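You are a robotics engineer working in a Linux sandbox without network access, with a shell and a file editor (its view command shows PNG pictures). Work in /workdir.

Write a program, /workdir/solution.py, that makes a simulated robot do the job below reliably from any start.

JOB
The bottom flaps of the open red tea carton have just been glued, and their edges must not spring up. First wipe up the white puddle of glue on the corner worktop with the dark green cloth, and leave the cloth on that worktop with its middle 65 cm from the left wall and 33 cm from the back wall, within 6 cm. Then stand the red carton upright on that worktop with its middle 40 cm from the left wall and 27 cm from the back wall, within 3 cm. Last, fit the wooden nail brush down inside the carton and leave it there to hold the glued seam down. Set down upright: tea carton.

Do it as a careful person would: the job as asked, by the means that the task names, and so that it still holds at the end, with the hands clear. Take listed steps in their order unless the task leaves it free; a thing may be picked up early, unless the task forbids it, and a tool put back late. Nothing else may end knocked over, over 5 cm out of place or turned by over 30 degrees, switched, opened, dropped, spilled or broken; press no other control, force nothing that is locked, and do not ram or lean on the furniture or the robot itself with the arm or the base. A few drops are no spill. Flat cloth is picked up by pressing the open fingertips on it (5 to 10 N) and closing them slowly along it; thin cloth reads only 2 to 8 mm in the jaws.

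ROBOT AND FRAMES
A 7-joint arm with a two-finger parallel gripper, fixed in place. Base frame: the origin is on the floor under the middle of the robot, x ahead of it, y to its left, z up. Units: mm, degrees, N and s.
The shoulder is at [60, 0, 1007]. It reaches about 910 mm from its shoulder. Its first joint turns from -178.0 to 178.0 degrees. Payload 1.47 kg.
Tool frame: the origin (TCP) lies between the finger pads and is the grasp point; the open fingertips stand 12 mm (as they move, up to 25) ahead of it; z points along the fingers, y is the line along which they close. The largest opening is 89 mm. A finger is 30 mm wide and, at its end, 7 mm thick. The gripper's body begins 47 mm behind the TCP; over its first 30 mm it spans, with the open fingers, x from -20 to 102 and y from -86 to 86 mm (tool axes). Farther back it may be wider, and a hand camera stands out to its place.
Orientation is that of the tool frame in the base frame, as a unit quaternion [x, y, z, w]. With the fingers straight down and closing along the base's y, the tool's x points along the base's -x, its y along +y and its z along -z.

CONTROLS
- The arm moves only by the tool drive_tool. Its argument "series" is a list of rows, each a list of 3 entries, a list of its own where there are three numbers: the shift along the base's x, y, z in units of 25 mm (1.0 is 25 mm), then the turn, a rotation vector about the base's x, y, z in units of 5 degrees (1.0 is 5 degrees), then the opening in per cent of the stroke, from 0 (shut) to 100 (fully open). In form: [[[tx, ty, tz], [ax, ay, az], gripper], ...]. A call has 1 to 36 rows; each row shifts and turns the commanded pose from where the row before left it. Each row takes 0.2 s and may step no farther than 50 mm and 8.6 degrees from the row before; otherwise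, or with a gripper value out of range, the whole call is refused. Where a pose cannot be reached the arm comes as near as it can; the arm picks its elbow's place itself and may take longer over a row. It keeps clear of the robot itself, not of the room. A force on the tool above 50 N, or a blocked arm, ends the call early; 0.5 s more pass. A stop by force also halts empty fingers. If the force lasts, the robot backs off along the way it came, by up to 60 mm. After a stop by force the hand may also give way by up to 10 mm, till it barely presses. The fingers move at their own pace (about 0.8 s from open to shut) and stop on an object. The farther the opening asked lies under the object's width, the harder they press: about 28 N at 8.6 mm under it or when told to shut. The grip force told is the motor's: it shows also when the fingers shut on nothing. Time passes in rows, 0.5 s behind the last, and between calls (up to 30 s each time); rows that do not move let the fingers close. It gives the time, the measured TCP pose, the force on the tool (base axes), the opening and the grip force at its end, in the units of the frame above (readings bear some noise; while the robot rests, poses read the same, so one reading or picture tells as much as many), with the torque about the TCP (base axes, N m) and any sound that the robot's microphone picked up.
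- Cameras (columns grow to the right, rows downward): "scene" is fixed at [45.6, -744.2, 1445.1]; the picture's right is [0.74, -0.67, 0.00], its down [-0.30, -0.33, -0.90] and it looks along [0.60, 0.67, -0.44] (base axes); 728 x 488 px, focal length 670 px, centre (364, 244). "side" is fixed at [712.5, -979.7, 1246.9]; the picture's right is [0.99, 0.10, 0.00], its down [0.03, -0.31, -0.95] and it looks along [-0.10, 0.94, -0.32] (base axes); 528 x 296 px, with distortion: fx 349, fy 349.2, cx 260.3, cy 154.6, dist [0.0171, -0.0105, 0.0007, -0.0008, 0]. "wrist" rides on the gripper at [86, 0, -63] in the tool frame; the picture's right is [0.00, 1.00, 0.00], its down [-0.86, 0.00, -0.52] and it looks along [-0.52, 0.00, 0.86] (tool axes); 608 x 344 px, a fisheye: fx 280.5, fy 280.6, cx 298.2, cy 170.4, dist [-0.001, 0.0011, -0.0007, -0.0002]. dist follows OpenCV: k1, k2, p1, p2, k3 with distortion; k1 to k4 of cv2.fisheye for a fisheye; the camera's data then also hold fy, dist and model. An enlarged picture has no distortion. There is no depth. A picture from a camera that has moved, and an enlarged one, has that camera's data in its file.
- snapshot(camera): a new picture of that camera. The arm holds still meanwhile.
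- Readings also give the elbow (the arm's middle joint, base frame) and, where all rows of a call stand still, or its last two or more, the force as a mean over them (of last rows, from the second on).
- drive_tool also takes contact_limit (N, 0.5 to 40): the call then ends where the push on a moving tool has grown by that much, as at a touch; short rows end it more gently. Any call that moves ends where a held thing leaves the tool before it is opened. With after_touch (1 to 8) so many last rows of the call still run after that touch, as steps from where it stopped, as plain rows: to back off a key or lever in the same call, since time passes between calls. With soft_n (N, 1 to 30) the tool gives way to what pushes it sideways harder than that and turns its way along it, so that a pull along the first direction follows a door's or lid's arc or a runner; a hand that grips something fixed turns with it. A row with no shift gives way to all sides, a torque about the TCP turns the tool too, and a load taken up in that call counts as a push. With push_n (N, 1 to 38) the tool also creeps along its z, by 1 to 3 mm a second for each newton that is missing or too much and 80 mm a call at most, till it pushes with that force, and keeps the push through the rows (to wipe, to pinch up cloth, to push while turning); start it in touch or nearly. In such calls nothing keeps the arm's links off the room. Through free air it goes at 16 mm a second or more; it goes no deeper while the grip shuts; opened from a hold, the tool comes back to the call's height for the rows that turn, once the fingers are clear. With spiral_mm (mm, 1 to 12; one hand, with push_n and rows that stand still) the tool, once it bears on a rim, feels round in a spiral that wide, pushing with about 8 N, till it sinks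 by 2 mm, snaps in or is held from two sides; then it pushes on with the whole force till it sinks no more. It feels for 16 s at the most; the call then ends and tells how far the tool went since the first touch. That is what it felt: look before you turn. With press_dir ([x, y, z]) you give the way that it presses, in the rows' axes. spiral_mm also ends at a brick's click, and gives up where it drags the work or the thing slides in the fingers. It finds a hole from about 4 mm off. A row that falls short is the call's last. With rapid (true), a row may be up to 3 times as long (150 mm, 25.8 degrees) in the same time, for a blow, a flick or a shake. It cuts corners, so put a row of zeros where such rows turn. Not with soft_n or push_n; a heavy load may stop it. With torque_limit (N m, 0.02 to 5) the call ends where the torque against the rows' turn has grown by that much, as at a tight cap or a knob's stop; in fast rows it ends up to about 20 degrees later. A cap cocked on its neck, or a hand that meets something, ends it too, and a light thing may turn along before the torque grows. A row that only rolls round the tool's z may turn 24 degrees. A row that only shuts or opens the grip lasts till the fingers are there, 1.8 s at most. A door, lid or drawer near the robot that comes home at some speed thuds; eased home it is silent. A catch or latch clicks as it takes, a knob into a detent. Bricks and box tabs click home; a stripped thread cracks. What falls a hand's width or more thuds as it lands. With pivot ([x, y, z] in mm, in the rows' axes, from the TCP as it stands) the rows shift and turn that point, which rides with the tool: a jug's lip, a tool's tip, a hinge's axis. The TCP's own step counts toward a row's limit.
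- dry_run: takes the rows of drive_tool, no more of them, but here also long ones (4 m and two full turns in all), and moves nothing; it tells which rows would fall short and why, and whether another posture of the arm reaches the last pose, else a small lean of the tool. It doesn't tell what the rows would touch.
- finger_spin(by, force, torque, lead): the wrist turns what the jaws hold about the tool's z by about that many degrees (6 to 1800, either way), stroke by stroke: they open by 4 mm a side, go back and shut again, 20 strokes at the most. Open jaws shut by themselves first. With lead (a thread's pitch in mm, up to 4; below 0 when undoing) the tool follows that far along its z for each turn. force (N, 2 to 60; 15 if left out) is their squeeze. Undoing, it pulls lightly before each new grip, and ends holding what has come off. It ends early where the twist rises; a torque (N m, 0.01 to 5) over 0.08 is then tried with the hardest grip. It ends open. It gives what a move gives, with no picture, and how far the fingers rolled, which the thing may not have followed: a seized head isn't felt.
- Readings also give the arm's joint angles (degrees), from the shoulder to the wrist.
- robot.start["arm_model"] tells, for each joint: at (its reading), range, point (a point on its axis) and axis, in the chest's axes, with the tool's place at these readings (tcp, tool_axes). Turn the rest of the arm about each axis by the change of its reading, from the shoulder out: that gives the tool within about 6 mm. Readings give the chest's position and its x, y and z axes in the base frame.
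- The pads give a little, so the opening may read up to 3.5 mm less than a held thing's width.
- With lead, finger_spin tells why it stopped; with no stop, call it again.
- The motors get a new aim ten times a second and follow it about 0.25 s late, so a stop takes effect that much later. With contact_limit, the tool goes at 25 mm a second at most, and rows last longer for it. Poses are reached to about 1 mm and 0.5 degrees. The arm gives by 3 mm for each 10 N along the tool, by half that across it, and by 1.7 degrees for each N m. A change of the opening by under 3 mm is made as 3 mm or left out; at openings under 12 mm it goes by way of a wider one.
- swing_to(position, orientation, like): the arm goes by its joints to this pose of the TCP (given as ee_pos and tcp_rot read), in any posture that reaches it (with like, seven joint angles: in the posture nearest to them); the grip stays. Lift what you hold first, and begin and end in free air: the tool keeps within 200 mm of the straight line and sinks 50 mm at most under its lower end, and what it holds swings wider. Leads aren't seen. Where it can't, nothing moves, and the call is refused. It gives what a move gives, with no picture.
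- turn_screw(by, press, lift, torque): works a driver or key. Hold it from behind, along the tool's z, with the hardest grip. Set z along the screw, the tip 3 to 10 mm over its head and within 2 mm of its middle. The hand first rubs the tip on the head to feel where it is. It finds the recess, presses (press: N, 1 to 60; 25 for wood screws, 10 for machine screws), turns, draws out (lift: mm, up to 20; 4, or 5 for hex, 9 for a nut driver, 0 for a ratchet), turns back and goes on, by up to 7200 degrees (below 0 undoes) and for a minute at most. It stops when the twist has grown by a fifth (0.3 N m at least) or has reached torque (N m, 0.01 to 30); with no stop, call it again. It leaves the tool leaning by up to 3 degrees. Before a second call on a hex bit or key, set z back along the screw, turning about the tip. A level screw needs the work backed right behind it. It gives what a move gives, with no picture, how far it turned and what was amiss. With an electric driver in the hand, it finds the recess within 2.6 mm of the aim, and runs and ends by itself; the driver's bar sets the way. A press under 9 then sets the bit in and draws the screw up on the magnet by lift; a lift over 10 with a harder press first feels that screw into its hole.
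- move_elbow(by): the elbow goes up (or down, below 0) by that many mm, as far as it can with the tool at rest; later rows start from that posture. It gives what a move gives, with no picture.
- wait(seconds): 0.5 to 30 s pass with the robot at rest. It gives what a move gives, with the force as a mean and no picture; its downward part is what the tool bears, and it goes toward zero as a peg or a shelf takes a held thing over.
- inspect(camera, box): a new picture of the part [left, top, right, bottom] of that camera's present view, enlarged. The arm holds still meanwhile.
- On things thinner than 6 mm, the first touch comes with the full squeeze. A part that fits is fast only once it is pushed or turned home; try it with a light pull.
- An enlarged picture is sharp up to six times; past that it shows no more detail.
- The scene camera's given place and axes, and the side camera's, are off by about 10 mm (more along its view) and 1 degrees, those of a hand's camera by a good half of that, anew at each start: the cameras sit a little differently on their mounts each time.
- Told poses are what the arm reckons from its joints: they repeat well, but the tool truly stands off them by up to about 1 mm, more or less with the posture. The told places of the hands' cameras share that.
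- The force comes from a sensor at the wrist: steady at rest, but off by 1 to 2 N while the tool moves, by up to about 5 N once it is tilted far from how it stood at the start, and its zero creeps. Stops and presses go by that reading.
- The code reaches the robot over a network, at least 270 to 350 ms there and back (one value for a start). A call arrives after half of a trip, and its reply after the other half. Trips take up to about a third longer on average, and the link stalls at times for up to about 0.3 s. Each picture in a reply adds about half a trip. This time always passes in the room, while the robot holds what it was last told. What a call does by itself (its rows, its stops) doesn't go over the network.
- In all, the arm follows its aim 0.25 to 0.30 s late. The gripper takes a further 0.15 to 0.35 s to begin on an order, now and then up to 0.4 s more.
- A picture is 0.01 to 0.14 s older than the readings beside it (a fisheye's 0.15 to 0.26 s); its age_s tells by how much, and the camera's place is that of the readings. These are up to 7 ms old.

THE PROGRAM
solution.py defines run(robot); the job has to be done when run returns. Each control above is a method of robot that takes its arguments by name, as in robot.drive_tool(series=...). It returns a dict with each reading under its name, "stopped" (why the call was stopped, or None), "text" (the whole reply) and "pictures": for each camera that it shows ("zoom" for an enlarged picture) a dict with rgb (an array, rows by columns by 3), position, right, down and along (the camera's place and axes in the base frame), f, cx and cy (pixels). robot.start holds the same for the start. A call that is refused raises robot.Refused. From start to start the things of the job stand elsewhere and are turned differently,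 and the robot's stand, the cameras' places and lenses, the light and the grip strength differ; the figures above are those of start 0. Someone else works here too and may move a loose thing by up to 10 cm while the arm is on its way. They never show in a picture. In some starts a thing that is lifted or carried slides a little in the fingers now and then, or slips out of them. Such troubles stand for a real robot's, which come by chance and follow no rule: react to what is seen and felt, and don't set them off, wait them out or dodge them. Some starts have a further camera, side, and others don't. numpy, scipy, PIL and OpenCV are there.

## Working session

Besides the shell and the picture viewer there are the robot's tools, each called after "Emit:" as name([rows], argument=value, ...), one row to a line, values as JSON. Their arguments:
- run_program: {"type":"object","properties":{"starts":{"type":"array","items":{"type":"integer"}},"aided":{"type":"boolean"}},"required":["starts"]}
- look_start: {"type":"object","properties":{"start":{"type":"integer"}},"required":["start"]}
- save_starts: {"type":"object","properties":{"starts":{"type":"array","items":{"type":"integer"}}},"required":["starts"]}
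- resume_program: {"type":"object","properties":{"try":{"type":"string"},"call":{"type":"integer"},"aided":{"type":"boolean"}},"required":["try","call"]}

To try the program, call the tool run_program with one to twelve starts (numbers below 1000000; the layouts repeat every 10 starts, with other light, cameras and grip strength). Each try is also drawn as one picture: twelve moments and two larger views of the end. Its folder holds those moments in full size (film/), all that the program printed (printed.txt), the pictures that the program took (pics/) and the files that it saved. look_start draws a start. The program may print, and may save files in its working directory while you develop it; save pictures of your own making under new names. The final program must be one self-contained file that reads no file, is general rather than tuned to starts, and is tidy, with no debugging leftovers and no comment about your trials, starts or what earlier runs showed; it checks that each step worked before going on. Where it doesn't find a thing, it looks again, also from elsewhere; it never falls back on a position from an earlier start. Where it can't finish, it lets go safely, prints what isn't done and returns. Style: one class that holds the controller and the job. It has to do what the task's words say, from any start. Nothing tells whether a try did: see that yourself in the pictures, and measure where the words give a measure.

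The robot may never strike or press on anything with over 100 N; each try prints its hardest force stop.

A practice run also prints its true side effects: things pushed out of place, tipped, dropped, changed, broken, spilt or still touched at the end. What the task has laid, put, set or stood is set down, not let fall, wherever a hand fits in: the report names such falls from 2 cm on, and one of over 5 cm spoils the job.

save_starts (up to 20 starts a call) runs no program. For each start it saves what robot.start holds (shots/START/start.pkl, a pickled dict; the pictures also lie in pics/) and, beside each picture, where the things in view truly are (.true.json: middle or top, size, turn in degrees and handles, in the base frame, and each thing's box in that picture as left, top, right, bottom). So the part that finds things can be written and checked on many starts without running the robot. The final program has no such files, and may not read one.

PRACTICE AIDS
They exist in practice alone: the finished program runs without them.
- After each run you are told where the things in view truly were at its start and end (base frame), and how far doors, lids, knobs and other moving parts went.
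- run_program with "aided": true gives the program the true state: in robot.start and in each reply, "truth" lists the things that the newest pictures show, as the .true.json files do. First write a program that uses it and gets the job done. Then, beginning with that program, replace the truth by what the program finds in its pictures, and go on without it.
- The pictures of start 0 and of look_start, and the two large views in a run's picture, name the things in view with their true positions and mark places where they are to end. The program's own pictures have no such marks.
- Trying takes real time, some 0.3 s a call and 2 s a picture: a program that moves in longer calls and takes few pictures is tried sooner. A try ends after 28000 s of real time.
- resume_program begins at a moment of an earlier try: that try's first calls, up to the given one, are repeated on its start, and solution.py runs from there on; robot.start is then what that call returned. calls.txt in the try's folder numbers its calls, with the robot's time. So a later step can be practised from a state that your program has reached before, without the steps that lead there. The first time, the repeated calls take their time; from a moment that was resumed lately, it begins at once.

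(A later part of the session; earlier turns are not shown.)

```bash
cd /workdir && cat src/40_room.py src/45_room2.py src/47_room3.py
```

```text
    # ------------------------------------------------------------------ measuring the room

    def green_patch(self, view, height=15.0):
        """Outline of the largest dark green patch within reach, laid on a level plane; None if there is none."""
        log = view["log"]
        green = (log[..., 1] - log[..., 0] > 0.42) & (log[..., 1] - log[..., 2] > 0.1) & (view["free"] > 0)
        green = cv2.morphologyEx(green.astype(np.uint8), cv2.MORPH_CLOSE, np.ones((3, 3)))
        best, best_area = None, 2500
        for contour in cv2.findContours(green, cv2.RETR_EXTERNAL, cv2.CHAIN_APPROX_NONE)[0]:
            outline = self.on_level(view, contour[:, 0], height)[:, :2].astype(np.float32)
            area = cv2.contourArea(outline)
            if best_area < area < 40000 and np.linalg.norm(outline.mean(axis=0) - self.shoulder[:2]) < 850:
                best, best_area = outline, area
        return best

    @staticmethod
    def middle_of(outline):
        moments = cv2.moments(outline.astype(np.float32))
        return np.array([moments["m10"], moments["m01"], 0.0]) / moments["m00"]

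    def furniture_yaw(self, views, middle):
        """Direction, within a quarter turn, that the straight level edges round a point share."""
        angles, weights = [], []
        for view in views:
            plan = self.sample(view, view["log"].mean(axis=2), self.grid(middle, 400, 2))
            grey = np.clip((np.nan_to_num(plan, nan=3.0) - 1.5) * 62, 0, 255).astype(np.uint8)
            seen = ndimage.binary_erosion(np.isfinite(plan), iterations=4)
            lines = cv2.createLineSegmentDetector().detect(grey)[0]
            for x0, y0, x1, y1 in [] if lines is None else lines[:, 0]:
                if seen[int((y0 + y1) / 2), int((x0 + x1) / 2)]:
                    angles.append(self.azimuth((x1 - x0, y1 - y0)))
                    weights.append(np.hypot(x1 - x0, y1 - y0) ** 2)
        if not angles:
            raise RuntimeError("no edge of the furniture is to be seen")
        trials = np.arange(-45, 45, 0.1)
        apart = (np.subtract.outer(trials, angles) + 45) % 90 - 45
        return trials[np.argmax(np.exp(-0.5 * (apart / 1.2) ** 2) @ weights)]

    def face_the_worktop(self, hand_view):
        """Puts the frame under the shoulder with y towards the back wall; gives the cloth's rough place."""
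        others = [self.prepare(picture, False) for name, picture in self.robot.start["pictures"].items() if name != "wrist"]
        for view in [hand_view] + others:
            outline = self.green_patch(view)
            if outline is not None:
                below = self.shoulder * (1, 1, 0)
                self.shift_frame(below, self.azimuth(self.middle_of(outline) - below) - 90)
                self.shift_frame(np.zeros(3), self.furniture_yaw([hand_view], self.middle_of(self.green_patch(view))))
                return self.middle_of(self.green_patch(view))
        raise RuntimeError("no camera shows the cloth")

    def first_views(self, cloth):
        """Comes down from the start pose, well clear of the wall cabinet, and looks ahead, right and left."""
        position, rotation = self.pose
        level = self.shoulder[2] + 45
        self.follow([(np.r_[position[:2] * 0.92, min(position[2], level)], rotation)])
        ahead = np.array([0, np.clip(cloth[1] - 50, 345, 450), level])
        self.swing((ahead, self.hand(90, 40)))
        self.set_opening(STROKE)
        views = [self.look()]
        for spot, yaw in ((ahead, 180), (ahead, 0), (ahead + (np.clip(cloth[0] + 10, -260, -60), 0, 0), 90)):
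            self.follow([(spot, self.hand(yaw, 40))])
            views.append(self.look())
        return views

    def white_patches(self, view):
        """Pixel outlines of flat, puddle-sized patches that are brighter than all round them, sharpest first."""
        blue = view["log"][..., 2]
        slope = np.hypot(*np.gradient(blue))
        hidden = cv2.dilate((view["free"] == 0).astype(np.uint8), np.ones((5, 5)), borderValue=1, borderType=cv2.BORDER_CONSTANT)
        found = []
        for level in np.arange(blue.max() - 0.2, np.median(blue), -0.12):
            for contour in cv2.findContours((blue > level).astype(np.uint8), cv2.RETR_EXTERNAL, cv2.CHAIN_APPROX_NONE)[0]:
                column, row = contour[:, 0].T
                if len(contour) < 40 or hidden[row, column].any():
                    continue
                outline = self.on_level(view, contour[:, 0], 0)[:, :2].astype(np.float32)
                area = cv2.contourArea(outline)
                round_enough = area > 0.88 * cv2.contourArea(cv2.convexHull(outline)) and area > 1.1 * cv2.minEnclosingCircle(outline)[1] ** 2
                inner = view["log"][int(row.mean()), int(column.mean())]
                if 900 < area < 16000 and round_enough and np.ptp(inner) < 0.42:
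                    found.append((np.percentile(slope[row, column], 20), contour[:, 0]))
        return [contour for sharpness, contour in sorted(found, key=lambda item: -item[0]) if sharpness > 0.08]

    def puddle_outline(self, view, near, within):
        """The puddle's edge in a picture, to a fraction of a pixel, or None."""
        for contour in self.white_patches(view):
            rough = self.on_level(view, contour, 0)
            if np.linalg.norm(self.middle_of(rough[:, :2]) - near) < within:
                smooth = ndimage.gaussian_filter1d(contour.astype(float), 2, axis=0, mode="wrap")
                normal = (np.roll(smooth, 1, axis=0) - np.roll(smooth, -1, axis=0))[:, ::-1] * (1, -1)
                normal /= np.linalg.norm(normal, axis=1, keepdims=True) + 1e-9
                offsets = np.linspace(-4, 4, 17)
                rays = (smooth[:, None] + offsets[:, None] * normal[:, None]).astype(np.float32)
                steps = np.diff(cv2.remap(np.exp(view["log"][..., 2]), rays, None, cv2.INTER_LINEAR), axis=1) ** 2 + 1e-6
                return smooth + normal * (steps @ (offsets[1:] - 0.25) / steps.sum(axis=1))[:, None]
        return None

    def find_puddle(self, views):
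        """Rough place of the white patch that most pictures agree on."""
        places = [[self.middle_of(self.on_level(view, contour, 0)[:, :2]) for contour in self.white_patches(view)[:8]] for view in views]
        best, most = None, 1.0
        for place in itertools.chain(*places):
            votes = sum(max([np.exp(-np.linalg.norm(other - place) / 80) for other in seen], default=0) for seen in places)
            if votes > most and np.linalg.norm(place[:2] - self.shoulder[:2]) < 800:
                best, most = place, votes
        return best

    def calibrate(self, views, puddle):
        """Finds the worktop's height and how the hand camera truly sits: so that all pictures show one puddle."""
        sights = [(view, self.puddle_outline(view, puddle, 60)) for view in views]
        sights = [(view, pixels) for view, pixels in sights if pixels is not None]
        if len(sights) < 2:
            raise RuntimeError("the puddle is not seen from two sides")

        def shapes(guess):
            self.camera_error = guess[:6]
            rows = []
            for view, pixels in sights:
                m = cv2.moments(self.on_level(view, pixels, guess[6])[:, :2].astype(np.float32))
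                size = np.sqrt(m["m00"])
                rows.append([m["m10"] / m["m00"], m["m01"] / m["m00"], 0.4 * size,
                             4 * (m["mu20"] - m["mu02"]) / size ** 3, 8 * m["mu11"] / size ** 3])
            return np.array(rows)

        def misfit(guess):
            rows = shapes(guess)
            return np.r_[(rows - rows.mean(axis=0)).ravel() / 0.5, guess[:6] / (4, 4, 10, 0.6, 0.6, 0.6)]

        start = np.r_[self.camera_error, 0.0]
        fit = start + least_squares(lambda step: misfit(start + step - 10), np.full(7, 10.0), diff_step=0.005, loss="soft_l1", f_scale=2).x - 10
        rows = shapes(fit)
        self.shift_frame(fit[6] * UP)
        return np.r_[np.median(rows[:, :2], axis=0), 0]

    def steps(self, views, shade, line, across, places, width):
        """Mean rise of a shade across a level line, for each picture and each place that the line may have.

        Also gives how much of the line each picture shows there. Coloured things are left out.
        """
        points = line[:, None] + np.outer(places, across)
        colours = np.array([self.sample(view, view["log"], points) for view in views])
        profiles = np.where(np.abs(colours[..., 0] - colours[..., 1]) < 0.35, colours @ shade, np.nan)
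        level = ndimage.uniform_filter1d(np.nan_to_num(profiles), width, axis=2)
        level[ndimage.maximum_filter1d(np.isnan(profiles), width, axis=2, mode="constant", cval=True)] = np.nan
        rise = np.clip(np.roll(level, -width // 2, axis=2) - np.roll(level, width // 2, axis=2), -0.5, 0.5)
        seen = np.isfinite(rise).mean(axis=1)
        return np.nan_to_num(rise).mean(axis=1) / (seen + 1e-6), seen

    def find_walls(self, views, puddle):
        """Moves the frame's origin into the corner of the walls; gives the puddle's place in the new frame."""
        def pooled(rise, seen):
            return (rise * seen).sum(axis=0) / (seen.sum(axis=0) + 0.4)

        known = self.origin + self.axes @ puddle
        self.shift_frame(puddle, self.furniture_yaw(views, puddle))
        x, y = np.eye(3)[:2]

        # The front edge shows in every picture; a worktop's depth behind it the darker wall panel begins.
        places = np.arange(self.shoulder[1] + 150, 0)
        rise, seen = self.steps(views, (0, 0, 1), np.outer(np.arange(-250, 300, 6), x), y, places, 4)
        edge = (np.sqrt(np.abs(rise)) * (seen > 0.15)).sum(axis=0)
        line = np.outer(np.arange(0, 450, 6), x)
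        foot = -pooled(*self.steps(views, (0.3, 0.4, 0.3), line, y, places + WORKTOP_DEPTH - WALL_PANEL, 6))
        both = edge / edge.max() + 0.6 * ndimage.maximum_filter1d(foot, 21) / foot.max()
        front = places[np.argmax(both)]
        back = (2 * front + places[np.argmax(np.where(np.abs(places - front) < 25, foot, 0))]) / 3 + WORKTOP_DEPTH

        # The left wall is paler and less brown than the worktop.
        places = np.arange(-900, -40)
        line = np.outer(np.arange(front + 15, front + 330, 5), y)
        broad = pooled(*self.steps(views, (-1, 0, 1.3), line, x, places, 30))
        sharp = pooled(*self.steps(views, (-0.5, 0, 1.5), line, x, places, 6))
        left = places[np.argmin(np.where(np.abs(places - places[np.argmin(broad)]) < 30, sharp, 0))]
        if broad.min() > -0.08:
            raise RuntimeError("the left wall is not to be seen")

        self.shift_frame(np.array([left, back, 0.0]))
        self.furniture = {name: (np.add(low, high) / 2, np.eye(3), np.subtract(high, low)) for name, (low, high) in FURNITURE.items()}
        return self.to_room(known)

    def survey(self):
        """Measures the room, the hand camera's error and where the loose things lie; gives the puddle's outline."""
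        views = [self.prepare(self.robot.start["pictures"]["wrist"])]
        views += self.first_views(self.face_the_worktop(views[0]))
        puddle = self.find_puddle(views)
        if puddle is None:
            for sideways in (-70, 70):
                self.follow([(np.r_[sideways, self.pose[0][1:]], self.hand(90, 25))])
                views.append(self.look())
            puddle = self.find_puddle(views)
        if puddle is None:
            raise RuntimeError("the puddle is not to be seen")
        puddle = self.find_walls(views, self.calibrate(views, puddle))
        self.note_things(views)
        for yaw, lean in ((215, 10), (165, 15), (90, 25), (15, 15), (-35, 10)):
            view = self.look_at(puddle, [(yaw, lean + more, 175 + 2 * more, -90) for more in (0, 10, -8)])
            views += [view] if view else []
        puddle = self.find_walls(views, self.calibrate(views, puddle))
        self.note_things(views[:5])
        edges = ((view, self.puddle_outline(view, puddle, 60)) for view in views[::-1])
        return next(self.on_level(view, pixels, 0) for view, pixels in edges if pixels is not None)
```

```bash
cd /workdir && cat src/50_things.py
```

```text
    # ------------------------------------------------------------------ finding the loose things

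    @staticmethod
    def ramp(values, low, high):
        return np.clip((values - low) / (high - low), 0, 1)

    def tint(self, log):
        """How yellow-brown log colours are, much the same in light and in shade."""
        return log[..., 0] - log[..., 2] + 0.12 * log.mean(axis=-1)

    def likeness(self, view, name):
        """For each pixel, from 0 to 1, how much it looks like the carton's red, the brush's wood or its bristles."""
        log = cv2.GaussianBlur(view["log"], (0, 0), 0.7 if name == "carton" else 1.1)
        red, green, blue = np.moveaxis(np.exp(log), -1, 0)
        hue = (green - blue) / np.maximum(red - blue, 3)
        if name == "carton":
            image = self.ramp(1 - green / (red - 1), 0.26, 0.46) * self.ramp(hue, 0.25, 0.16)
            solid = cv2.morphologyEx(image, cv2.MORPH_OPEN, np.ones((3, 3)))
            printed = cv2.morphologyEx(solid, cv2.MORPH_CLOSE, cv2.getStructuringElement(cv2.MORPH_ELLIPSE, (17, 17)))
            image = np.maximum(image, printed * (red > 0.8 * cv2.blur(red, (15, 15))))
        else:
            worktop = self.sample(view, log, self.grid(np.array([420, -280, 0]), (400, 130), 8))
            glare = 1 + 8 * np.maximum(log.mean(axis=2) - 5, 0)
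            above = (self.tint(log) - np.nanmedian(self.tint(worktop))) * glare
            image = self.ramp(above, 0.13, 0.29) * self.ramp(hue, 0.38, 0.48) * self.ramp(hue, 1.2, 1.0) * self.ramp(red / blue, 4, 3)
        if name == "bar":
            grey = np.log(np.exp(view["log"]).mean(axis=2) + 25)
            stripes = ndimage.grey_closing(grey, 7) - ndimage.grey_opening(grey, 7)
            image = np.maximum(image, self.ramp(ndimage.grey_opening(cv2.blur(stripes, (3, 3)), 7), 0.06, 0.13))
        return (image * view["free"]).astype(np.float32)

    @staticmethod
    def surface(rings, pitch):
        """Points and area normals of the walls through some level rectangles (half length, half width, height)."""
        corners = np.array([(1, -1, 1), (1, 1, 1), (-1, 1, 1), (-1, -1, 1), (1, -1, 1)])
        points, normals = [], []
        for low, high in zip(rings, rings[1:]):
            for (a, b), (d, c) in zip(zip(corners * low, corners[1:] * low), zip(corners * high, corners[1:] * high)):
                counts = [max(1, round(np.linalg.norm(side) / pitch)) for side in (b - a, d - a)]
                for s, t in itertools.product(*((np.arange(count) + 0.5) / count for count in counts)):
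                    points.append((1 - t) * (a + s * (b - a)) + t * (d + s * (c - d)))
                    normals.append(np.cross((1 - t) * (b - a) + t * (c - d), (1 - s) * (d - a) + s * (c - b)) / np.prod(counts))
        return np.array(points), np.array(normals)

    def skin(self, name):
        """The part of a thing's surface that has its colour, about the thing's middle."""
        if name not in self.skins:
            points, normals = self.surface(RINGS[name], RINGS[name][:, 0].max() / 19.4)
            label = (name == "carton") & (np.abs(normals[:, 0]) > np.abs(normals[:, 1])) & (points[:, 2] < 8)
            self.skins[name] = points[~label], normals[~label]
        return self.skins[name]

    def layers(self, view, name, blur):
        """A picture's free pixels and its likeness to a thing, blurred."""
        if (name, blur) not in view:
            view[name, blur] = cv2.GaussianBlur(np.dstack([view["free"], self.likeness(view, name)]), (0, 0), blur)
        return view[name, blur]

    def cover(self, view, name, placing, blur=0.6, every=1):
        """How many pixels a thing's colour would fill: in all, in free sight, and where the picture has that colour."""
        points, normals = (part[::every] for part in self.skin(name))
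        points = placing[0] + points @ placing[1].T
        sight = self.camera(view)[0] - points
        sizes = np.einsum("ij,ij->i", normals @ placing[1].T, sight) / np.linalg.norm(sight, axis=1) ** 3
        sizes, points = every * view["f"] ** 2 * sizes[sizes > 0], points[sizes > 0]
        if not len(points):
            return np.array([1.0, 0.0, 0.0])
        pixels = self.project(view, points)[None].astype(np.float32)
        return np.r_[sizes.sum(), sizes @ cv2.remap(self.layers(view, name, blur), pixels, None, cv2.INTER_LINEAR)[0]]

    def settle(self, views, name, place, start, rough):
        """Tunes the numbers of a placing, place(numbers) -> (middle, rotation), to pictures; gives score and numbers."""
        blur, every, step = (2.5, 3, 14.0) if rough else (0.6, 1, 3.0)

        def cost(numbers):
            whole, free, coloured = sum(self.cover(view, name, place(numbers), blur, every) for view in views)
            return 0.45 * free + 0.1 * (whole - free) - coloured

        simplex = np.vstack([start, start + step * np.eye(len(start))])
        fit = minimize(cost, start, method="Nelder-Mead", bounds=np.c_[start - 100, start + 100],
                       options={"initial_simplex": simplex, "xatol": step / 10, "fatol": np.inf})
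        return -fit.fun, fit.x

    def patches(self, view, name):
        """Middles and pixel counts of the largest patches over the worktop that have a thing's colour."""
        mask = (self.layers(view, name, 0.6)[..., 1] > 0.5).astype(np.uint8)
        _, labels, stats, centres = cv2.connectedComponentsWithStats(mask)
        found = []
        for index in 1 + np.argsort(-stats[1:, cv2.CC_STAT_AREA])[:8]:
            middle = self.on_level(view, centres[index], 0.6 * SIZES[name][2])
            if stats[index, cv2.CC_STAT_AREA] < 60 or not (0 < middle[0] < 860 and -470 < middle[1] < -40):
                continue
            patch = labels == index
            around = ndimage.binary_dilation(patch, iterations=7) & ~ndimage.binary_dilation(patch, iterations=3)
            stain = np.median(view["log"][patch, 0]) < np.percentile(view["log"][around, 0], 35) + 0.15
            if name == "carton" or not stain:
                found.append((middle, stats[index, cv2.CC_STAT_AREA]))
        return found[:3]

    def best_fit(self, views, name, place, starts):
        """Score and placing of the best fit to some pictures, tuned from the most promising of some first numbers."""
        _, numbers = max((self.settle(views, name, place, start, True) for start in starts), key=lambda fit: fit[0])
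        for rough in (True, False):
            score, numbers = self.settle(views, name, place, numbers, rough)
        return score, place(numbers)

    def locate(self, view, name):
        """(quality from 0 to 1, middle, rotation) of the carton or the brush as a picture shows it, or None."""
        def resting(numbers):
            return np.r_[numbers[:2], SIZES[name][2] / 2], self.turn(numbers[2] * UP)

        fits = []
        for middle, area in self.patches(view, name):
            if name == "carton":
                middle = middle + 28 * self.heading(self.azimuth(middle - self.camera(view)[0]))
            starts = [np.r_[middle[:2], yaw] for yaw in (0, 45, 90, 135)]
            if name in self.things:
                starts.append(np.r_[self.things[name][0][:2], self.azimuth(self.things[name][1][:, 0])])
            _, placing = self.best_fit([view], name, resting, starts)
            whole, free, coloured = self.cover(view, name, placing)
            fits.append((coloured / max(free + max(area - coloured, 0), 1) * min(1, 0.15 + free / whole), *placing))
        return max(fits, key=lambda fit: fit[0], default=None)

    def note_fallen_brush(self, views):
        """Notes how the brush lies on the worktop or the carton's rim, or leans; tells whether the pictures show it."""
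        carton, lengthwise, (_, _, rim) = self.things["carton"]

        def lying(height):
            return lambda numbers: (np.r_[numbers[:2], height], self.turn(numbers[2] * UP))

        def leaning(numbers):
            rotation = lengthwise @ self.turn((0, -np.clip(numbers[2], 40, 140), 0))
            return np.r_[numbers[:2], np.abs(rotation[2]) @ SIZES["brush"] / 2], rotation

        ways = [(lying(18), (0, 45, 90, 135)), (lying(rim + 19), (0, 45, 135)), (leaning, (60, 90, 120))]
        seen = self.patches(views[0], "brush")
        if not seen:
            return False
        ray = self.camera(views[0])[0] - seen[0][0]
        views = [dict(view, free=np.maximum(self.without(view, ["carton"])["free"], self.likeness(view, "bar")))
                 for view in views]
        fits = []
        for place, angles in ways:
            spot = seen[0][0] + ray / ray[2] * (place((0, 0, 90))[0][2] - seen[0][0][2])
            fits.append(self.best_fit(views, "bar", place, [np.r_[spot[:2], angle] for angle in angles]))
        borne = [fit for fit in fits[1:] if np.all(np.abs((fit[1][0] - carton) @ lengthwise)[:2] < (110, 45))]
        _, placing = max(fits[:1] + borne, key=lambda fit: fit[0])
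        covers = [self.cover(view, "bar", placing) for view in views]
        if any(coloured < 0.55 * (free + 0.1 * whole) for whole, free, coloured in covers):
            return False
        self.things["brush"] = (*placing, SIZES["brush"])
        return True

    def locate_cloth(self, view):
        """(quality from 0 to 1, middle, rotation, size) of the cloth as a picture shows it, or None."""
        outline = self.green_patch(view)
        if outline is None:
            return None
        points = np.c_[outline, np.full(len(outline), 15)][None]
        hidden = np.isnan(self.sample(dict(view, free=cv2.erode(view["free"], np.ones((7, 7)), borderValue=0)), view["free"], points))
        _, size, yaw = cv2.minAreaRect(outline)
        return 1 - 2 * hidden.mean(), self.middle_of(outline) + 18 * UP, self.turn(yaw * UP), np.r_[np.multiply(size, 0.9), 36]

    def note(self, name, views, least, beyond=0.0):
        """Notes where a thing lies from the picture that shows it best; tells whether one shows it well enough.

        A place that is known already is kept unless the new one lies more than beyond from it.
        """
        fits = [self.locate_cloth(view) if name == "cloth" else self.locate(view, name) for view in views if view]
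        fit = max(filter(None, fits), key=lambda fit: fit[0], default=None)
        if fit is None or fit[0] < least:
            return False
        if name not in self.things or np.linalg.norm(fit[1] - self.things[name][0]) >= beyond:
            self.things[name] = fit[1:] if name == "cloth" else (*fit[1:], SIZES[name])
        return True

    def note_things(self, views):
        for name in ("cloth", "carton", "brush"):
            self.note(name, views, 0.45)

    def close_views(self, name):
        """(yaw, lean, distance) of the hand for a good look at a thing, the best first."""
        if name != "carton":
            return [(yaw, lean, 225) for lean in (30, 40, 20) for yaw in (90, 120, 60, 150)]
        square = self.azimuth(self.things[name][1][:, 1]) % 180
        return [(square + more, lean, 235) for lean in (52, 45) for more in (0, 15, -15, 30, -30, 50, -50)]

    def search(self, name):
        """Looks closely at a thing where it was last seen, then all over the worktop; tells whether it is seen."""
        self.set_opening(STROKE)
        if name == "brush" and self.brush_fell:
            return self.search_fallen_brush()
        overviews = list(OVERVIEWS)
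        for _ in range(8):
            if name in self.things:
                expected = self.things[name][0]
                view = self.look_at(expected, self.close_views(name))
                for other in set(self.things) - {name}:
                    self.note(other, [view], 0.75, beyond=25)
                if self.note(name, [view], 0.55):
                    if np.linalg.norm(self.things[name][0] - expected) < 45:
                        return True
                    continue
            while overviews and not self.note(name, [self.overview(overviews.pop(0))], 0.45):
                pass
        return False

    def search_fallen_brush(self):
        """Looks all over the worktop for the brush, then measures it from two sides; tells whether it is seen."""
        for view in filter(None, map(self.overview, OVERVIEWS)):
            self.note("carton", [view], 0.75, beyond=25)
            if self.note_fallen_brush([view]):
                target = np.r_[self.things["brush"][0][:2], 35]
                sides = [self.look_at(target, [(yaw, lean, 240) for lean in (45, 55, 35) for yaw in yaws])
                         for yaws in ((125, 145, 105), (55, 35, 75))]
                if self.note_fallen_brush([view, *filter(None, sides)]):
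                    return True
        self.things.pop("brush", None)
        return False

    def find(self, name):
        """The middle of a thing, freshly measured."""
        if not self.search(name):
            raise RuntimeError(f"the {name} is not to be found")
        return self.things[name][0]

    def is_in_place(self, name):
        goal, slack = PLACES[name]
        return np.linalg.norm((self.things[name][0] - goal)[:2]) < slack

    def overview(self, spot):
        return self.look_at(np.r_[spot, 0], [(yaw, lean, 310) for lean in (48, 38) for yaw in (90, 115, 65)])

    def without(self, view, names):
        """A copy of a picture in which the pixels that should show some things count as hidden."""
        free = view["free"].copy()
        for middle, rotation, size in (self.things[name] for name in names):
            corners = np.array(list(itertools.product(np.linspace(-0.5, 0.5, 5), repeat=3))) * (size + 14)
            outline = self.project(view, middle + corners @ rotation.T)
            cv2.fillConvexPoly(free, cv2.convexHull(outline.astype(np.int32)), 0)
        return {**{key: value for key, value in view.items() if isinstance(key, str)}, "free": free}

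    def is_still_there(self, name):
        """Takes a last look from just over a thing; if it has left its place, finds the new one."""
        if name == "brush" and self.brush_fell:
            return True     # One picture does not measure it; if it has gone, the fingers will tell.
        view, before = self.look(), self.things[name][0]
        if name == "carton":
            # From above it shows too little red to be measured, but red beside it gives a move away.
            strays = self.patches(self.without(view, [name]), name)
            if not any(area > 400 and middle[1] < -135 for middle, area in strays):
                return True
        elif self.note(name, [view], 0.4 if name == "cloth" else 0.7):
            return np.linalg.norm(self.things[name][0] - before) < (20 if name == "cloth" else 4)
        self.find(name)
        return False
```

```bash
cd /workdir && cat src/60_grip.py src/70_cloth.py
```

```text
    # ------------------------------------------------------------------ taking and leaving things

    @staticmethod
    def raised(pose, by):
        return pose[0] + by * UP, pose[1]

    @staticmethod
    def backed(pose, by):
        return pose[0] - by * pose[1][:, 2], pose[1]

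    @staticmethod
    def relative(pose, placing):
        """A thing's placing as seen from the tool at a pose."""
        return (placing[0] - pose[0]) @ pose[1], pose[1].T @ placing[1]

    @staticmethod
    def pose_for(placing, in_hand):
        """The tool's pose that brings a held thing to a placing."""
        rotation = placing[1] @ in_hand[1].T
        return placing[0] - rotation @ in_hand[0], rotation

    @staticmethod
    def load(name, in_hand):
        """Balls that stand for a held thing. A rigid one's have radii below 0: it needs less room than the arm."""
        if name == "cloth":
            return np.array([(x, 0, 12, 28) for x in (-30, 0, 30)], float)
        points = np.array(list(itertools.product(np.linspace(-0.5, 0.5, 7), (-0.5, 0, 0.5), (-0.5, 0.5))))
        return np.c_[in_hand[0] + (points * SIZES[name]) @ in_hand[1].T, np.full(len(points), -6)]

    def holds(self):
        """Whether the opening still fits the thing that was taken."""
        low, high = GRIP_WIDTHS[self.held]
        return low < self.state["grip_width"] < high

    def choose(self, name, plans):
        """The plan for moving a thing that leaves the most room at the least cost; None if none can be done.

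        A plan is a dict. "ready" and "grip" are the poses before and at the grasp, "in_hand" is the thing's placing
        in the tool's frame, "over" the pose to which it is carried at one of some "heights", "down" the poses that
        lower it "onto" something, and "cost" how much clearance (mm) a better plan is worth. "within" names what the
        thing is in from the beginning, if anything.
        """
        opening, home = OPENINGS[name], self.posture(self.hub)

        def standing_room(plan):
            load = self.load(name, plan["in_hand"])
            checks = [(plan["ready"], (), (), 8), (plan["grip"], (), (name,), 0),
                      (plan["over"], load, (name, plan.get("within")), 0)]
            postures = [self.posture(check[0]) for check in checks]
            if any(joints is None for joints in postures):
                return -np.inf
            return min(AMPLE, *(self.clearance(joints, opening, load, touch) + bonus
                                for joints, (_, load, touch, bonus) in zip(postures, checks)))

        def moving_room(plan):
            load, touch = self.load(name, plan["in_hand"]), (name, plan.get("within"))
            joints = self.best_route(home, plan["ready"], opening)[1]
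            taking, joints = self.rehearse(joints, [plan["grip"], self.raised(plan["grip"], LIFTS[name])], opening, (), (name,))
            carrying, joints, _ = self.best_route(joints, plan["over"], opening / 2, load, touch, plan["heights"])
            leaving, joints = self.rehearse(joints, plan["down"], opening / 2, load, (name, "worktop", plan["onto"]))
            return min(taking, carrying, leaving), self.awkwardness(joints)

        best, best_merit = None, -np.inf
        rated = [(room - plan["cost"], room, plan) for plan in plans for room in [standing_room(plan)] if room >= TIGHT]
        for hope, room, plan in sorted(rated, key=lambda item: -item[0])[:24]:
            if hope <= best_merit + 1:
                break
            moving, awkwardness = moving_room(plan)
            merit = min(room, moving) - plan["cost"] - awkwardness
            if moving >= TIGHT and merit > best_merit:
                best, best_merit = plan, merit
        return best

    def approach(self, name, plans):
        """Brings the open hand just before a thing, following it if it has moved; gives the plan, or None.

        plans(middle, rotation) gives the ways to take the thing and move it.
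        """
        last = None
        for _ in range(5):
            place = self.things[name][0]
            confirmed = last is not None and np.linalg.norm(place - last) < 10
            plan, last = self.choose(name, plans(*self.things[name][:2])), place
            if plan is None:
                return None
            self.set_opening(OPENINGS[name])
            if not self.go(plan["ready"], then=([plan["grip"]], (name,))):
                self.withdraw()
                self.find(name)
            elif confirmed or self.is_still_there(name):
                return plan
        raise RuntimeError(f"the hand does not get to the {name}")

    def take(self, name, plan):
        """Grips the carton or the brush that the hand stands before and lifts it; tells whether it is in the hand."""
        if not self.follow([plan["grip"]], stride=3, contact_limit=3):
            self.withdraw()
            return False
        self.set_opening(SQUEEZES[name], steps=6)
        return self.lift(name, plan["in_hand"])

    def lift(self, name, in_hand):
        """Lifts what the fingers have shut on; lets go again if that is not the thing."""
        self.held, self.in_hand = name, in_hand
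        if self.holds():
            self.follow([self.raised(self.pose, LIFTS[name])], stride=6)
        if not self.holds():
            self.let_go()
            return False
        del self.things[name]
        return True

    def carry(self, goal, heights):
        """Carries the held thing to a pose; tells whether it is there. If not, the hand ends empty."""
        load = self.load(self.held, self.in_hand)
        for _ in range(4):
            least, _, poses = self.best_route(self.joints, goal, self.state["grip_width"], load, (), heights, search=True)
            if least < 0:
                break
            arrived = self.follow(poses, stride=18, swivel=5)
            if not self.holds():
                break
            if arrived:
                return True
        self.put_down()
        return False

    def lower(self, poses, stride):
        """Lowers the held thing through some poses till it meets something, or leaves the fingers for good."""
        for pose in poses:
            for _ in range(3):
                arrived = self.follow([pose], stride=stride, swivel=2, contact_limit=3)
                if "left the tool" not in (self.state["stopped"] or "") or not self.holds():
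                    break
            if not arrived:
                return

    def load_height(self):
        """How far the held thing should be over the worktop."""
        position, rotation = self.pose
        balls = self.load(self.held, self.in_hand)
        return np.min((position + balls[:, :3] @ rotation.T)[:, 2] - np.maximum(balls[:, 3], 0))

    def put_down(self):
        """Lowers the held thing till it rests, lets go and draws back. Notes where it should now be."""
        name = self.held
        if self.holds():
            self.lower([self.raised(self.pose, -max(self.load_height(), 0) - 7)], 4 if name == "cloth" else 2)
        position, rotation = self.pose
        middle, yaw = position + rotation @ self.in_hand[0], self.azimuth(rotation @ self.in_hand[1][:, 0])
        self.things[name] = (np.r_[middle[:2], SIZES[name][2] / 2], self.turn(yaw * UP), SIZES[name])
        self.let_go()

    def let_go(self):
        self.brush_fell |= self.held == "brush" and not self.holds()
        self.set_opening(RELEASES[self.held], steps=10 if self.held == "cloth" else 3)
        self.held = None
        self.withdraw()

    def withdraw(self):
        """Draws the hand back from the things, along its fingers or straight up, as far as there is room."""
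        touch = tuple(self.things)
        enough = min(TIGHT, self.clearance(self.joints, self.opening, (), touch) - 1)
        for by, move in itertools.product((65, 50, 35, 20), (self.backed, self.raised)):
            if self.rehearse(self.joints, [move(self.pose, by)], self.opening, (), touch)[0] >= enough:
                self.follow([move(self.pose, by)], stride=8)
                return

    # ------------------------------------------------------------------ the glue and the cloth

    def cloth_plans(self, middle, _):
        spot, over = middle * (1, 1, 0), (CLOTH_GOAL + 75 * UP, self.hand(90))
        for yaw in range(-30, 211, 30):
            yield {"ready": (spot + 90 * UP, self.hand(yaw)), "grip": (spot + 28 * UP, self.hand(yaw)),
                   "in_hand": (np.zeros(3), np.eye(3)), "over": over, "heights": CLOTH_HEIGHTS,
                   "down": [], "onto": "worktop", "cost": abs(yaw - 90) / 30}

    def take_cloth(self):
        """Presses the open fingertips on the cloth and pinches it up; tells whether it hangs in the hand."""
        self.find("cloth")
        plan = self.approach("cloth", self.cloth_plans)
        if plan is None:
            raise RuntimeError("the hand has no room to take the cloth")
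        self.follow([self.raised(plan["grip"], 40)])
        self.follow([self.raised(plan["grip"], -12)], stride=3, contact_limit=5)
        for _ in range(3):
            width = self.state["grip_width"]
            if not self.drive(self.still([width] * 3 + list(np.arange(width - 3.4, 0, -3.4)) + [0] * 4), push_n=7):
                break
        return self.lift("cloth", plan["in_hand"])

    def wiping_lanes(self, glue):
        """Corners of a path that covers the glue to and fro, lengthwise, crosswise and lengthwise again."""
        low, high = glue.min(axis=0)[:2] - 8, glue.max(axis=0)[:2] + 8
        low[1] = max(low[1], 50 - WORKTOP_DEPTH)
        corners = []
        for along in (0, 1, 0):
            across = 1 - along
            lanes = np.linspace(low[across] + 8, high[across] - 8, int(np.ceil((high - low)[across] / 24)))
            ends = [low[along], high[along]]
            if corners:
                lanes = sorted(lanes, key=lambda lane: abs(lane - corners[-1][across]))
                ends.sort(key=lambda end: abs(end - corners[-1][along]))
            for index, lane in enumerate(lanes):
                for end in ends[::-1] if index % 2 else ends:
                    corners.append(np.array([end, lane, 0] if along == 0 else [lane, end, 0]))
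        return corners

    def wipe(self, glue):
        """Rubs the held cloth over the glue with a steady push; tells whether it did so to the end."""
        corners, load = self.wiping_lanes(glue), self.load("cloth", self.in_hand)

        def room(yaw):
            postures = [self.posture((corner + 35 * UP, self.hand(yaw))) for corner in corners]
            return min(-np.inf if joints is None else self.clearance(joints, 20, load, ("worktop",))
                       for joints in postures)

        rotation = self.hand(max((90, 60, 120, 30, 150, 0, 180), key=lambda yaw: min(room(yaw), AMPLE)))
        middle = np.mean(corners, axis=0)
        if not self.carry((middle + 75 * UP, rotation), CLOTH_HEIGHTS):
            return False
        self.lower([(middle + 20 * UP, rotation)], stride=3)
        path = [middle]
        for corner in corners + [middle]:
            path += list(np.linspace(path[-1], corner, int(np.linalg.norm(corner - path[-1]) / 16) + 2)[1:])
        stopped = not self.holds() or self.drive([(step, np.zeros(3), 0) for step in np.diff(path, axis=0)], push_n=6)
        if self.holds():
            self.follow([(np.r_[self.pose[0][:2], 80], rotation)], stride=8)
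        if not self.holds():
            self.put_down()
        return not stopped

    def glue_left(self, puddle):
        """Points round the puddle's place that are still pale in pictures from two sides, or None if it is clean."""
        middle = self.middle_of(puddle[:, :2])
        points = self.grid(middle, np.ptp(puddle[:, :2], axis=0) / 2 + 45, 1.5)
        pale = []
        for yaws in ((90, 70, 110), (160, 20, 140)):
            view = self.look_at(middle, [(yaw, lean, 210, -90) for yaw in yaws for lean in (25, 35, 15)])
            if view:
                log = self.sample(self.without(view, self.things), view["log"], points)
                brown = log[..., 0] - log[..., 2]
                shade = log[..., 2] - 2 * brown
                usual = cv2.medianBlur(np.nan_to_num(40 * shade + 50).clip(0, 255).astype(np.uint8), 61) / 40 - 1.25
                pale.append(np.minimum(shade - usual, 4 * (np.nanmedian(brown) - brown)))
        if not pale:
            raise RuntimeError("the wiped place cannot be looked at")
        on_worktop = points[..., 1] > 12 - WORKTOP_DEPTH
        glue = ndimage.binary_opening((np.min(pale, axis=0) > 0.35) & on_worktop, np.ones((2, 2)))
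        return points[glue] if glue.sum() > 12 else None

    def lay_cloth(self):
        """Moves the cloth till it is seen to lie in its place."""
        for _ in range(ATTEMPTS):
            if self.held and self.carry((CLOTH_GOAL + 75 * UP, self.pose[1]), CLOTH_HEIGHTS):
                self.put_down()
            self.find("cloth")
            if self.is_in_place("cloth"):
                return
            self.take_cloth()
        raise RuntimeError("the cloth does not get to its place")

    def wipe_up(self, puddle):
        """Wipes till no glue is seen and leaves the cloth in its place."""
        glue = puddle
        for _ in range(3):
            if not any((self.held or self.take_cloth()) and self.wipe(glue) for _ in range(ATTEMPTS)):
                raise RuntimeError("the cloth does not stay in the hand")
            self.lay_cloth()
            left = self.glue_left(puddle)
            if left is None:
                return
            glue = np.vstack([puddle, left])
        print("Not sure: after three wipes the worktop still looks pale in places.")
```

```bash
cd /workdir && cat src/80_carton.py src/85_brush.py src/90_job.py; cat dev/tail_common.py dev/tail_full.py dev/tail_drop.py
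```

```text
    # ------------------------------------------------------------------ the carton

    def carton_plans(self, middle, rotation, goal):
        """Ways to pinch an end wall of the carton and stand it at a goal, best lengthwise along the back wall."""
        yaw = self.azimuth(rotation[:, 0])
        nearest = round(yaw / 180) * 180
        for lean, final_yaw, end, side in itertools.product((24, 33, 14, 42), {nearest, yaw}, (1, -1), (1, -1)):
            outwards, across = end * rotation[:, 0], side * rotation[:, 1]
            tool = self.hand(self.azimuth(across), lean, self.azimuth(-across))
            grip = (middle + 64 * outwards - 2 * across + (32.7 + 0.1 * lean) * UP,
                    self.turn(WALL_SLOPE * np.cross(outwards, UP)) @ tool)
            in_hand = self.relative(grip, (middle, rotation))
            down = self.pose_for((np.r_[goal[:2], middle[2]], self.turn(final_yaw * UP)), in_hand)
            yield {"ready": self.backed(grip, 52), "grip": grip, "in_hand": in_hand,
                   "over": self.raised(down, LIFTS["carton"]), "heights": (0, grip[0][2] + 46),
                   "down": [down], "onto": "worktop", "cost": abs(lean - 25) / 6 + abs(final_yaw - nearest) / 8}

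    def move_carton(self, goal):
        """Takes the carton and stands it at a goal; tells whether there was room to try."""
        plan = self.approach("carton", lambda middle, rotation: self.carton_plans(middle, rotation, goal))
        if plan and self.take("carton", plan) and self.carry(plan["over"], plan["heights"]):
            self.put_down()
        return plan is not None

    def stand_carton(self):
        """Moves the carton till it is seen to stand in its place."""
        for _ in range(ATTEMPTS + 1):
            self.find("carton")
            if self.is_in_place("carton"):
                return
            if not self.move_carton(CARTON_GOAL):
                if "brush" not in self.things:
                    raise RuntimeError("the hand has no room to move the carton")
                self.lay_brush_aside()
        raise RuntimeError("the carton does not get to its place")

    # ------------------------------------------------------------------ the brush

    def entry(self, in_hand, outwards):
        """The tool's poses that swing the brush's free end down into the carton; its held end points outwards.

        At the first the brush hangs level over the mouth. At the others it is as low as the fingers, which are too
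        wide for the mouth, let it go.
        """
        middle, _, (_, _, rim) = self.things["carton"]
        level = np.column_stack([outwards, np.cross(UP, outwards), UP])
        poses = []
        for tilt, reach, height, gap in ((0, 47, rim + 9, 0), (10, 47, 0, 8), (30, 40, 0, 6), (BRUSH_TILT, 37, 4, 2)):
            rotation = self.turn(tilt * np.cross(outwards, UP)) @ level
            corner = middle * (1, 1, 0) - reach * outwards + height * UP
            position, tool = self.pose_for((corner + rotation @ (SIZES["brush"] * (0.5, 0, 0.5)), rotation), in_hand)
            tips = min((position + tool @ (x, 0, self.tip_length(36)))[2] for x in (-15, 15))
            poses.append((position + max(rim + gap - tips, 0) * UP, tool))
        return poses

    def brush_grips(self, middle, rotation, along):
        """Beginnings of plans that grip the brush some way from its middle; its x then points to the held end.

        Fingers that come a little from the side roll the brush square to themselves as they shut.
        """
        frames = [rotation * signs for signs in ((1, 1, 1), (-1, -1, 1), (1, -1, -1))]
        for frame in (frame for frame in frames if min(frame[2, 0], frame[2, 2]) > -0.2):
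            for lean, roll, yaw in itertools.product((15, 25, 5, 35, -8), (0, 15, -15), (0, 180)):
                tool = self.hand(yaw, lean + 35 * frame[2, 0], 0)
                pads = middle + frame @ (along, 0, (2 if self.brush_fell else 10) + abs(roll * lean) / 150)
                square, grip = (self.backed((pads, frame @ self.turn((by, 0, 0)) @ tool), self.tip_length(36) - 8)
                                for by in (0, roll))
                yield {"ready": self.backed(grip, 45), "grip": grip, "in_hand": self.relative(square, (middle, frame)),
                       "cost": abs(lean - 15) / 5 + abs(roll) * 0.7}

    def is_in_carton(self, point):
        middle, rotation, size = self.things["carton"]
        return np.all(np.abs((point - middle) @ rotation) < size / 2)

    def brush_plans(self, middle, rotation):
        """Ways to bring the brush into the carton; one that leans in it already is only laid flatter."""
        inside = self.is_in_carton(middle)
        for plan, way in itertools.product(self.brush_grips(middle, rotation, 45 if inside else 34), (1, -1)):
            poses = self.entry(plan["in_hand"], way * self.things["carton"][1][:, 0])
            if not inside:
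                yield dict(plan, over=poses[0], heights=(0, poses[0][0][2]), down=poses[1:], onto="carton")
            elif np.linalg.norm(self.turn_between(plan["grip"][1], poses[-1][1])) < 60:
                yield dict(plan, over=self.raised(poses[-1], 12), heights=(0,), down=poses[-1:], onto="carton",
                           within="carton")

    def aside_plans(self, middle, rotation):
        spots = np.array([(225, -365, 17), (220, -200, 17), (590, -170, 17)])
        spots = spots[np.linalg.norm(spots - middle, axis=1) > 40]
        for along, spot, yaw in itertools.product((10, 34), spots, (-90, 0, 90, 180)):
            for plan in self.brush_grips(middle, rotation, along):
                down = self.pose_for((spot, self.turn(yaw * UP)), plan["in_hand"])
                yield dict(plan, over=self.raised(down, LIFTS["brush"]), heights=(0, 90, 135), down=[down], onto="worktop")

    def lay_brush_aside(self):
        """Moves the brush to an open part of the worktop, where it is not in the way and is easy to take."""
        away = self.heading(self.azimuth(self.things["carton"][0] - self.find("brush")))
        plan = self.approach("brush", self.aside_plans)
        if plan is None and self.move_carton(self.things["carton"][0] + 70 * away):
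            self.find("brush")
            plan = self.approach("brush", self.aside_plans)
        if plan is None:
            raise RuntimeError("the hand has no room to take the brush")
        if self.take("brush", plan) and self.carry(plan["over"], plan["heights"]):
            self.put_down()

    def insert_brush(self, plan):
        """Carries the brush over the mouth and lowers it in, or back if it sticks; tells whether it went in."""
        if "within" in plan:
            self.lower([plan["over"]], stride=3)
        elif not self.carry(plan["over"], plan["heights"]):
            return False
        self.lower(plan["down"], stride=3)
        if not self.holds() or "within" in plan or self.load_height() < 30:
            self.let_go()
            return True
        self.follow([plan["over"]], stride=6, swivel=3)
        if self.carry(self.raised(plan["grip"], LIFTS["brush"]), plan["heights"]):
            self.put_down()
        return False

    def feel_into_carton(self):
        """Presses the shut fingers lightly down into the carton; gives the height where they meet something, or 0."""
        middle, rotation = self.things["carton"][:2]
        across = self.azimuth(rotation[:, 1]) % 180
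        self.set_opening(14)
        for lean, yaw in itertools.product((0, 10), (across, across + 180)):
            tool = self.hand(yaw, lean)
            high, low = (self.backed((middle * (1, 1, 0) + height * UP, tool), self.tip_length(14)) for height in (118, 20))
            if self.go(high, then=([low], ("carton",))):
                free = self.follow([low], stride=3, contact_limit=4)
                height = (self.pose[0] + self.tip_length(14) * tool[:, 2])[2]
                self.follow([high], stride=8)
                return 0 if free else height
        raise RuntimeError("the hand has no room to feel into the carton")

    def move_brush(self):
        """Does the next thing that brings the brush, just seen, into the carton; tells whether it is in."""
        if not self.is_in_place("carton"):
            self.stand_carton()
            return False
        plan = self.approach("brush", self.brush_plans)
        if plan:
            return self.take("brush", plan) and self.insert_brush(plan)
        if self.is_in_carton(self.things["brush"][0]):
            del self.things["brush"]
            return True
        self.lay_brush_aside()
        return False

    def fit_brush(self):
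        """Takes the brush by one end and lowers it into the carton, till it is felt to lie flat in there.

        The carton's contents hide a brush that lies in it, so one that is not to be seen is felt for, too.
        """
        for _ in range(ATTEMPTS):
            if not self.search("brush") or self.move_brush():
                self.find("carton")
                if BRUSH_SEAT[0] < self.feel_into_carton() < BRUSH_SEAT[1]:
                    return
                self.brush_fell = True
        raise RuntimeError("the brush does not get to lie in the carton")

    # ------------------------------------------------------------------ the job

    def check_places(self):
        """Looks once more at the cloth and the carton, and puts back what has left its place."""
        self.lay_cloth()
        self.stand_carton()

    def work(self):
        steps = [("wiping up the glue and leaving the cloth in its place", lambda: self.wipe_up(self.survey())),
                 ("standing the carton in its place", self.stand_carton),
                 ("fitting the brush into the carton", self.fit_brush),
                 ("the last check of the cloth's and the carton's place", self.check_places)]
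        try:
            while steps:
                steps[0][1]()
                del steps[0]
        except (RuntimeError, self.robot.Refused) as trouble:
            print(f"Stopped: {trouble}. Not done: {'; '.join(name for name, _ in steps)}.")
        try:
            if self.held:
                self.put_down()
            if self.furniture and not self.go_home():
                print("The arm finds no free way back and stays where it is.")
        except self.robot.Refused as trouble:
            print(f"The arm stays where it is: {trouble}.")
        if not steps:
            print("The job is done.")


def run(robot):
    GlueJob(robot).work()

# ---- development harness
import pickle, traceback, time
TRACE = open('trace.txt', 'w')
def log(*a, **k): print(*a, file=TRACE, flush=True)
class Spy:
    def __init__(s, robot):
        s.r = robot; s.start = robot.start; s.Refused = robot.Refused; s.T = {}; s.log = []; s.n = 0; s.job = None; s.note(robot.start)
    def note(s, rep):
        t = rep.get('truth')
        if t:
            if isinstance(t, dict): t = t.get('things', t)
            for k in t: s.T[k['name']] = k
        return rep
    def __getattr__(s, name):
        def call(**kw):
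            rep = s.note(getattr(s.r, name)(**kw)); s.n += 1
            if 'ee_pos' in rep and s.job is not None:
                j = s.job; old = j.state; j.state = rep; p, R = j.pose; y, t = j.yaw_and_tilt(R); j.state = old
                opts = {k: v for k, v in kw.items() if k not in ('series', 'position', 'orientation', 'like')}
                log('  #%d %s%s %s t%.0f p%s yaw%.0f tilt%s J%s F%s w%.1f %s' % (s.n, name[:5], len(kw.get('series', '')), opts or '', rep['t'], p.round().astype(int).tolist(), y, t[:2].round().astype(int).tolist(), np.round(rep['joint angles']).astype(int).tolist(), rep['force'], rep['grip_width'], (rep['stopped'] or '')[:90]), flush=True)
            return rep
        return call
class Dev(GlueJob):
    tag = ''
    def look(s, camera='wrist'):
        v = super().look(camera); spy = s.robot
        spy.log.append(dict(tag=s.tag, n=spy.n, cam=camera, pic={k: x for k, x in v.items() if k not in ('log', 'free', 'on_hand')}, state={k: x for k, x in s.state.items() if k not in ('pictures', 'truth')}, T=dict(spy.T), axes=s.axes, origin=s.origin, err=s.camera_error.copy(), things=dict(s.things)))
        log('  #%d look %d %s' % (spy.n, len(spy.log) - 1, s.tag))
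        return v
    def true(s, name):
        t = s.robot.T[name]; return s.to_room(t['centre']), t.get('yaw', 0) - s.azimuth(s.axes[:, 0])
    def dump(s):
        st = {k: v for k, v in s.robot.start.items() if k != 'truth'}
        pickle.dump(dict(start=st, log=s.robot.log), open('log.pkl', 'wb'))
NAMES = {'carton': 'tea box', 'brush': 'nail brush', 'cloth': 'dark green cloth'}
def fmt(x):
    if isinstance(x, np.ndarray): return str(np.round(x, 1).tolist()) if x.size < 7 else 'arr%d' % len(x)
    if isinstance(x, dict): return 'view' if 'rgb' in x else '{' + ', '.join('%s:%s' % (k, fmt(v)) for k, v in x.items() if k in ('grip',)) + '}'
    if isinstance(x, (tuple, list)): return '(' + ', '.join(fmt(v) for v in x[:5]) + ')' if len(x) < 8 else 'list%d' % len(x)
    return '%.2f' % x if isinstance(x, float) else str(x)
def traced(name):
    def f(s, *a, **k):
        old = s.tag; s.tag = name + (':' + a[0] if a and isinstance(a[0], str) else ''); t = time.time()
        if name == 'insert_brush': log('< width', s.state['grip_width'])
        try: r = getattr(GlueJob, name)(s, *a, **k)
        finally: tag = s.tag; s.tag = old
        extra = ''
        if name == 'locate': tag += ':' + a[1]; extra = r and 'yaw %.1f up %.1f' % (s.azimuth(r[2][:, 0]), r[2][2, 2])
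        if name == 'search' and r: extra = '%s yaw %.0f up %.2f TRUE %s' % (fmt(s.things[a[0]][0]), s.azimuth(s.things[a[0]][1][:, 0]), s.things[a[0]][1][2, 0], NAMES[a[0]] in s.robot.T and fmt(s.true(NAMES[a[0]])))
        if name == 'choose' and r: extra = 'cost %.0f' % r['cost']
        if name == 'survey': extra = 'origin %s yaw %.2f cam %s' % (fmt(s.origin), s.azimuth(s.axes[:, 0]), fmt(s.camera_error))
        log('<', tag, fmt(r), extra); return r
    return f
for n in ('survey search choose is_still_there lift carry put_down wipe take_cloth glue_left take insert_brush feel_into_carton go_home lay_brush_aside').split():
    if hasattr(GlueJob, n): setattr(Dev, n, traced(n))
class Faulty(Dev):
    fault = None
    def drop(s):
        o = s.opening; s.drive(s.still([s.state['grip_width'] + 14] * 4 + [o] * 4)); s.fault = None; log('< DROPPED')
    def wiping_lanes(s, glue):
        c = super().wiping_lanes(glue)
        if s.fault and s.fault[0] == 'partial': n = s.fault[1]; s.fault = None; return c[:n]
        return c
    def drive(s, rows, **o):
        if s.fault and s.fault[0] == 'wipe' and len(rows) > 40 and 'push_n' in o:
            super().drive(rows[:12], **o); s.fault = None; super().drive([(np.array([0, 0, 8.]), np.zeros(3), 60)] * 5 + s.still([0] * 6)); log('< DROPPED'); return 'left the tool'
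        return super().drive(rows, **o)
    def follow(s, poses, stride=30., swivel=7.5, **o):
        if s.fault and s.fault[0] == s.held and stride == 18:
            path = [s.pose]
            for p in poses: path += s.between(path[-1], p, 5, 2)
            k = next(i for i, p in enumerate(path) if np.linalg.norm((p[0] - poses[-1][0])[:2]) <= s.fault[1])
            super().follow(path[4:k:4] + [path[k]], stride, swivel); s.drop(); return False
        return super().follow(poses, stride, swivel, **o)
FAULTS = {}
def run(robot):
    spy = Spy(robot); j = Faulty(spy); spy.job = j
    if FAULTS:
        c = np.array(spy.T['tea box']['centre'][:2]); j.fault = min(FAULTS.items(), key=lambda f: np.linalg.norm(c - f[0]))[1]; log('< fault', j.fault)
    try: j.work()
    except Exception: print(traceback.format_exc()[-900:])
    j.dump()
class Dropper(Dev):
    dist = 0
    def wipe(s, glue): return True
    def glue_left(s, p): return None
    def follow(s, poses, stride=30., swivel=7.5, **o):
        if s.held == 'brush' and stride == 18 and s.dist:
            path = [s.pose]
            for p in poses: path += s.between(path[-1], p, 18, 5)
            k = next(i for i, p in enumerate(path) if np.linalg.norm((p[0] - poses[-1][0])[:2]) <= s.dist + 36)
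            rows = [(b[0] - a[0], s.turn_between(a[1], b[1]), s.opening) for a, b in zip(path[:k], path[1:k + 1])]
            rest = (poses[-1][0] - path[k][0]); u = rest / np.linalg.norm(rest); gap = np.linalg.norm(rest[:2]) - s.dist
            s.drive(rows + [(u * gap, np.zeros(3), s.opening)] + s.still([s.opening] * 2))
            s.drive(s.still([50] * 5)); log('< DROPPED', s.dist); s.dist = 0
            return False
        return super().follow(poses, stride, swivel, **o)
    off = None; blind = False
    def stand_carton(s):
        if s.off is None: return super().stand_carton()
        off, s.off = np.r_[s.off, 0.], None
        CARTON_GOAL[:] += off; super().stand_carton()
        if s.keep: return
        CARTON_GOAL[:] -= off; c = s.things['carton']; s.things['carton'] = (c[0] - off, c[1], c[2]); s.blind = True
    def note(s, name, *a, **k):
        return False if s.blind and name == 'carton' else super().note(name, *a, **k)
    def insert_brush(s, plan):
        r = super().insert_brush(plan); s.blind = False; return r
D = {(735,176):42, (410,536):(0,75), (311,624):(70,0), (384,591):56, (115,706):(50,-50), (673,-293):(0,-70), (213,808):(-135,-9), (436,634):72, (238,722):(-60,20), (613,236):50}
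def run(robot):
    spy = Spy(robot); j = Dropper(spy); spy.job = j
    c = np.array(spy.T['tea box']['centre'][:2]); f = min(D.items(), key=lambda f: np.linalg.norm(c - f[0]))[1]; log('< FAULT', f)
    if isinstance(f, tuple): j.off = f; j.keep = f[0] < -100
    else: j.dist = f
    try: j.work()
    except Exception: print(traceback.format_exc()[-900:])
    j.dump()
```

```bash
cd /workdir && tail -60 runs/020_start6/trace.txt | cut -c1-220; cat runs/020_start6/printed.txt
```

```text
< go_home False 
< go_home False 
< go_home False 
< go_home False 
< go_home False 
< go_home False 
< go_home False 
< go_home False 
< go_home False 
< go_home False 
< go_home False 
< go_home False 
< go_home False 
< go_home False 
< go_home False 
< go_home False 
< go_home False 
< go_home False 
< go_home False 
< go_home False 
< go_home False 
< go_home False 
< go_home False 
< go_home False 
< go_home False 
< go_home False 
< go_home False 
< go_home False 
< go_home False 
< go_home False 
< go_home False 
< go_home False 
< go_home False 
< go_home False 
< go_home False 
< go_home False 
< go_home False 
< go_home False 
< go_home False 
< go_home False 
< go_home False 
< go_home False 
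< go_home False 
< go_home False 
< go_home False 
< go_home False 
< go_home False 
< go_home False 
< go_home False 
< go_home False 
< go_home False 
< go_home False 
< go_home False 
< go_home False 
< go_home False 
< go_home False 
< go_home False 
< go_home False 
< search:carton False 
< go_home False 
Stopped: the carton is not to be found. Not done: fitting the brush into the carton; the last check of the cloth's and the carton's place.
The arm finds no free way back and stays where it is.
```

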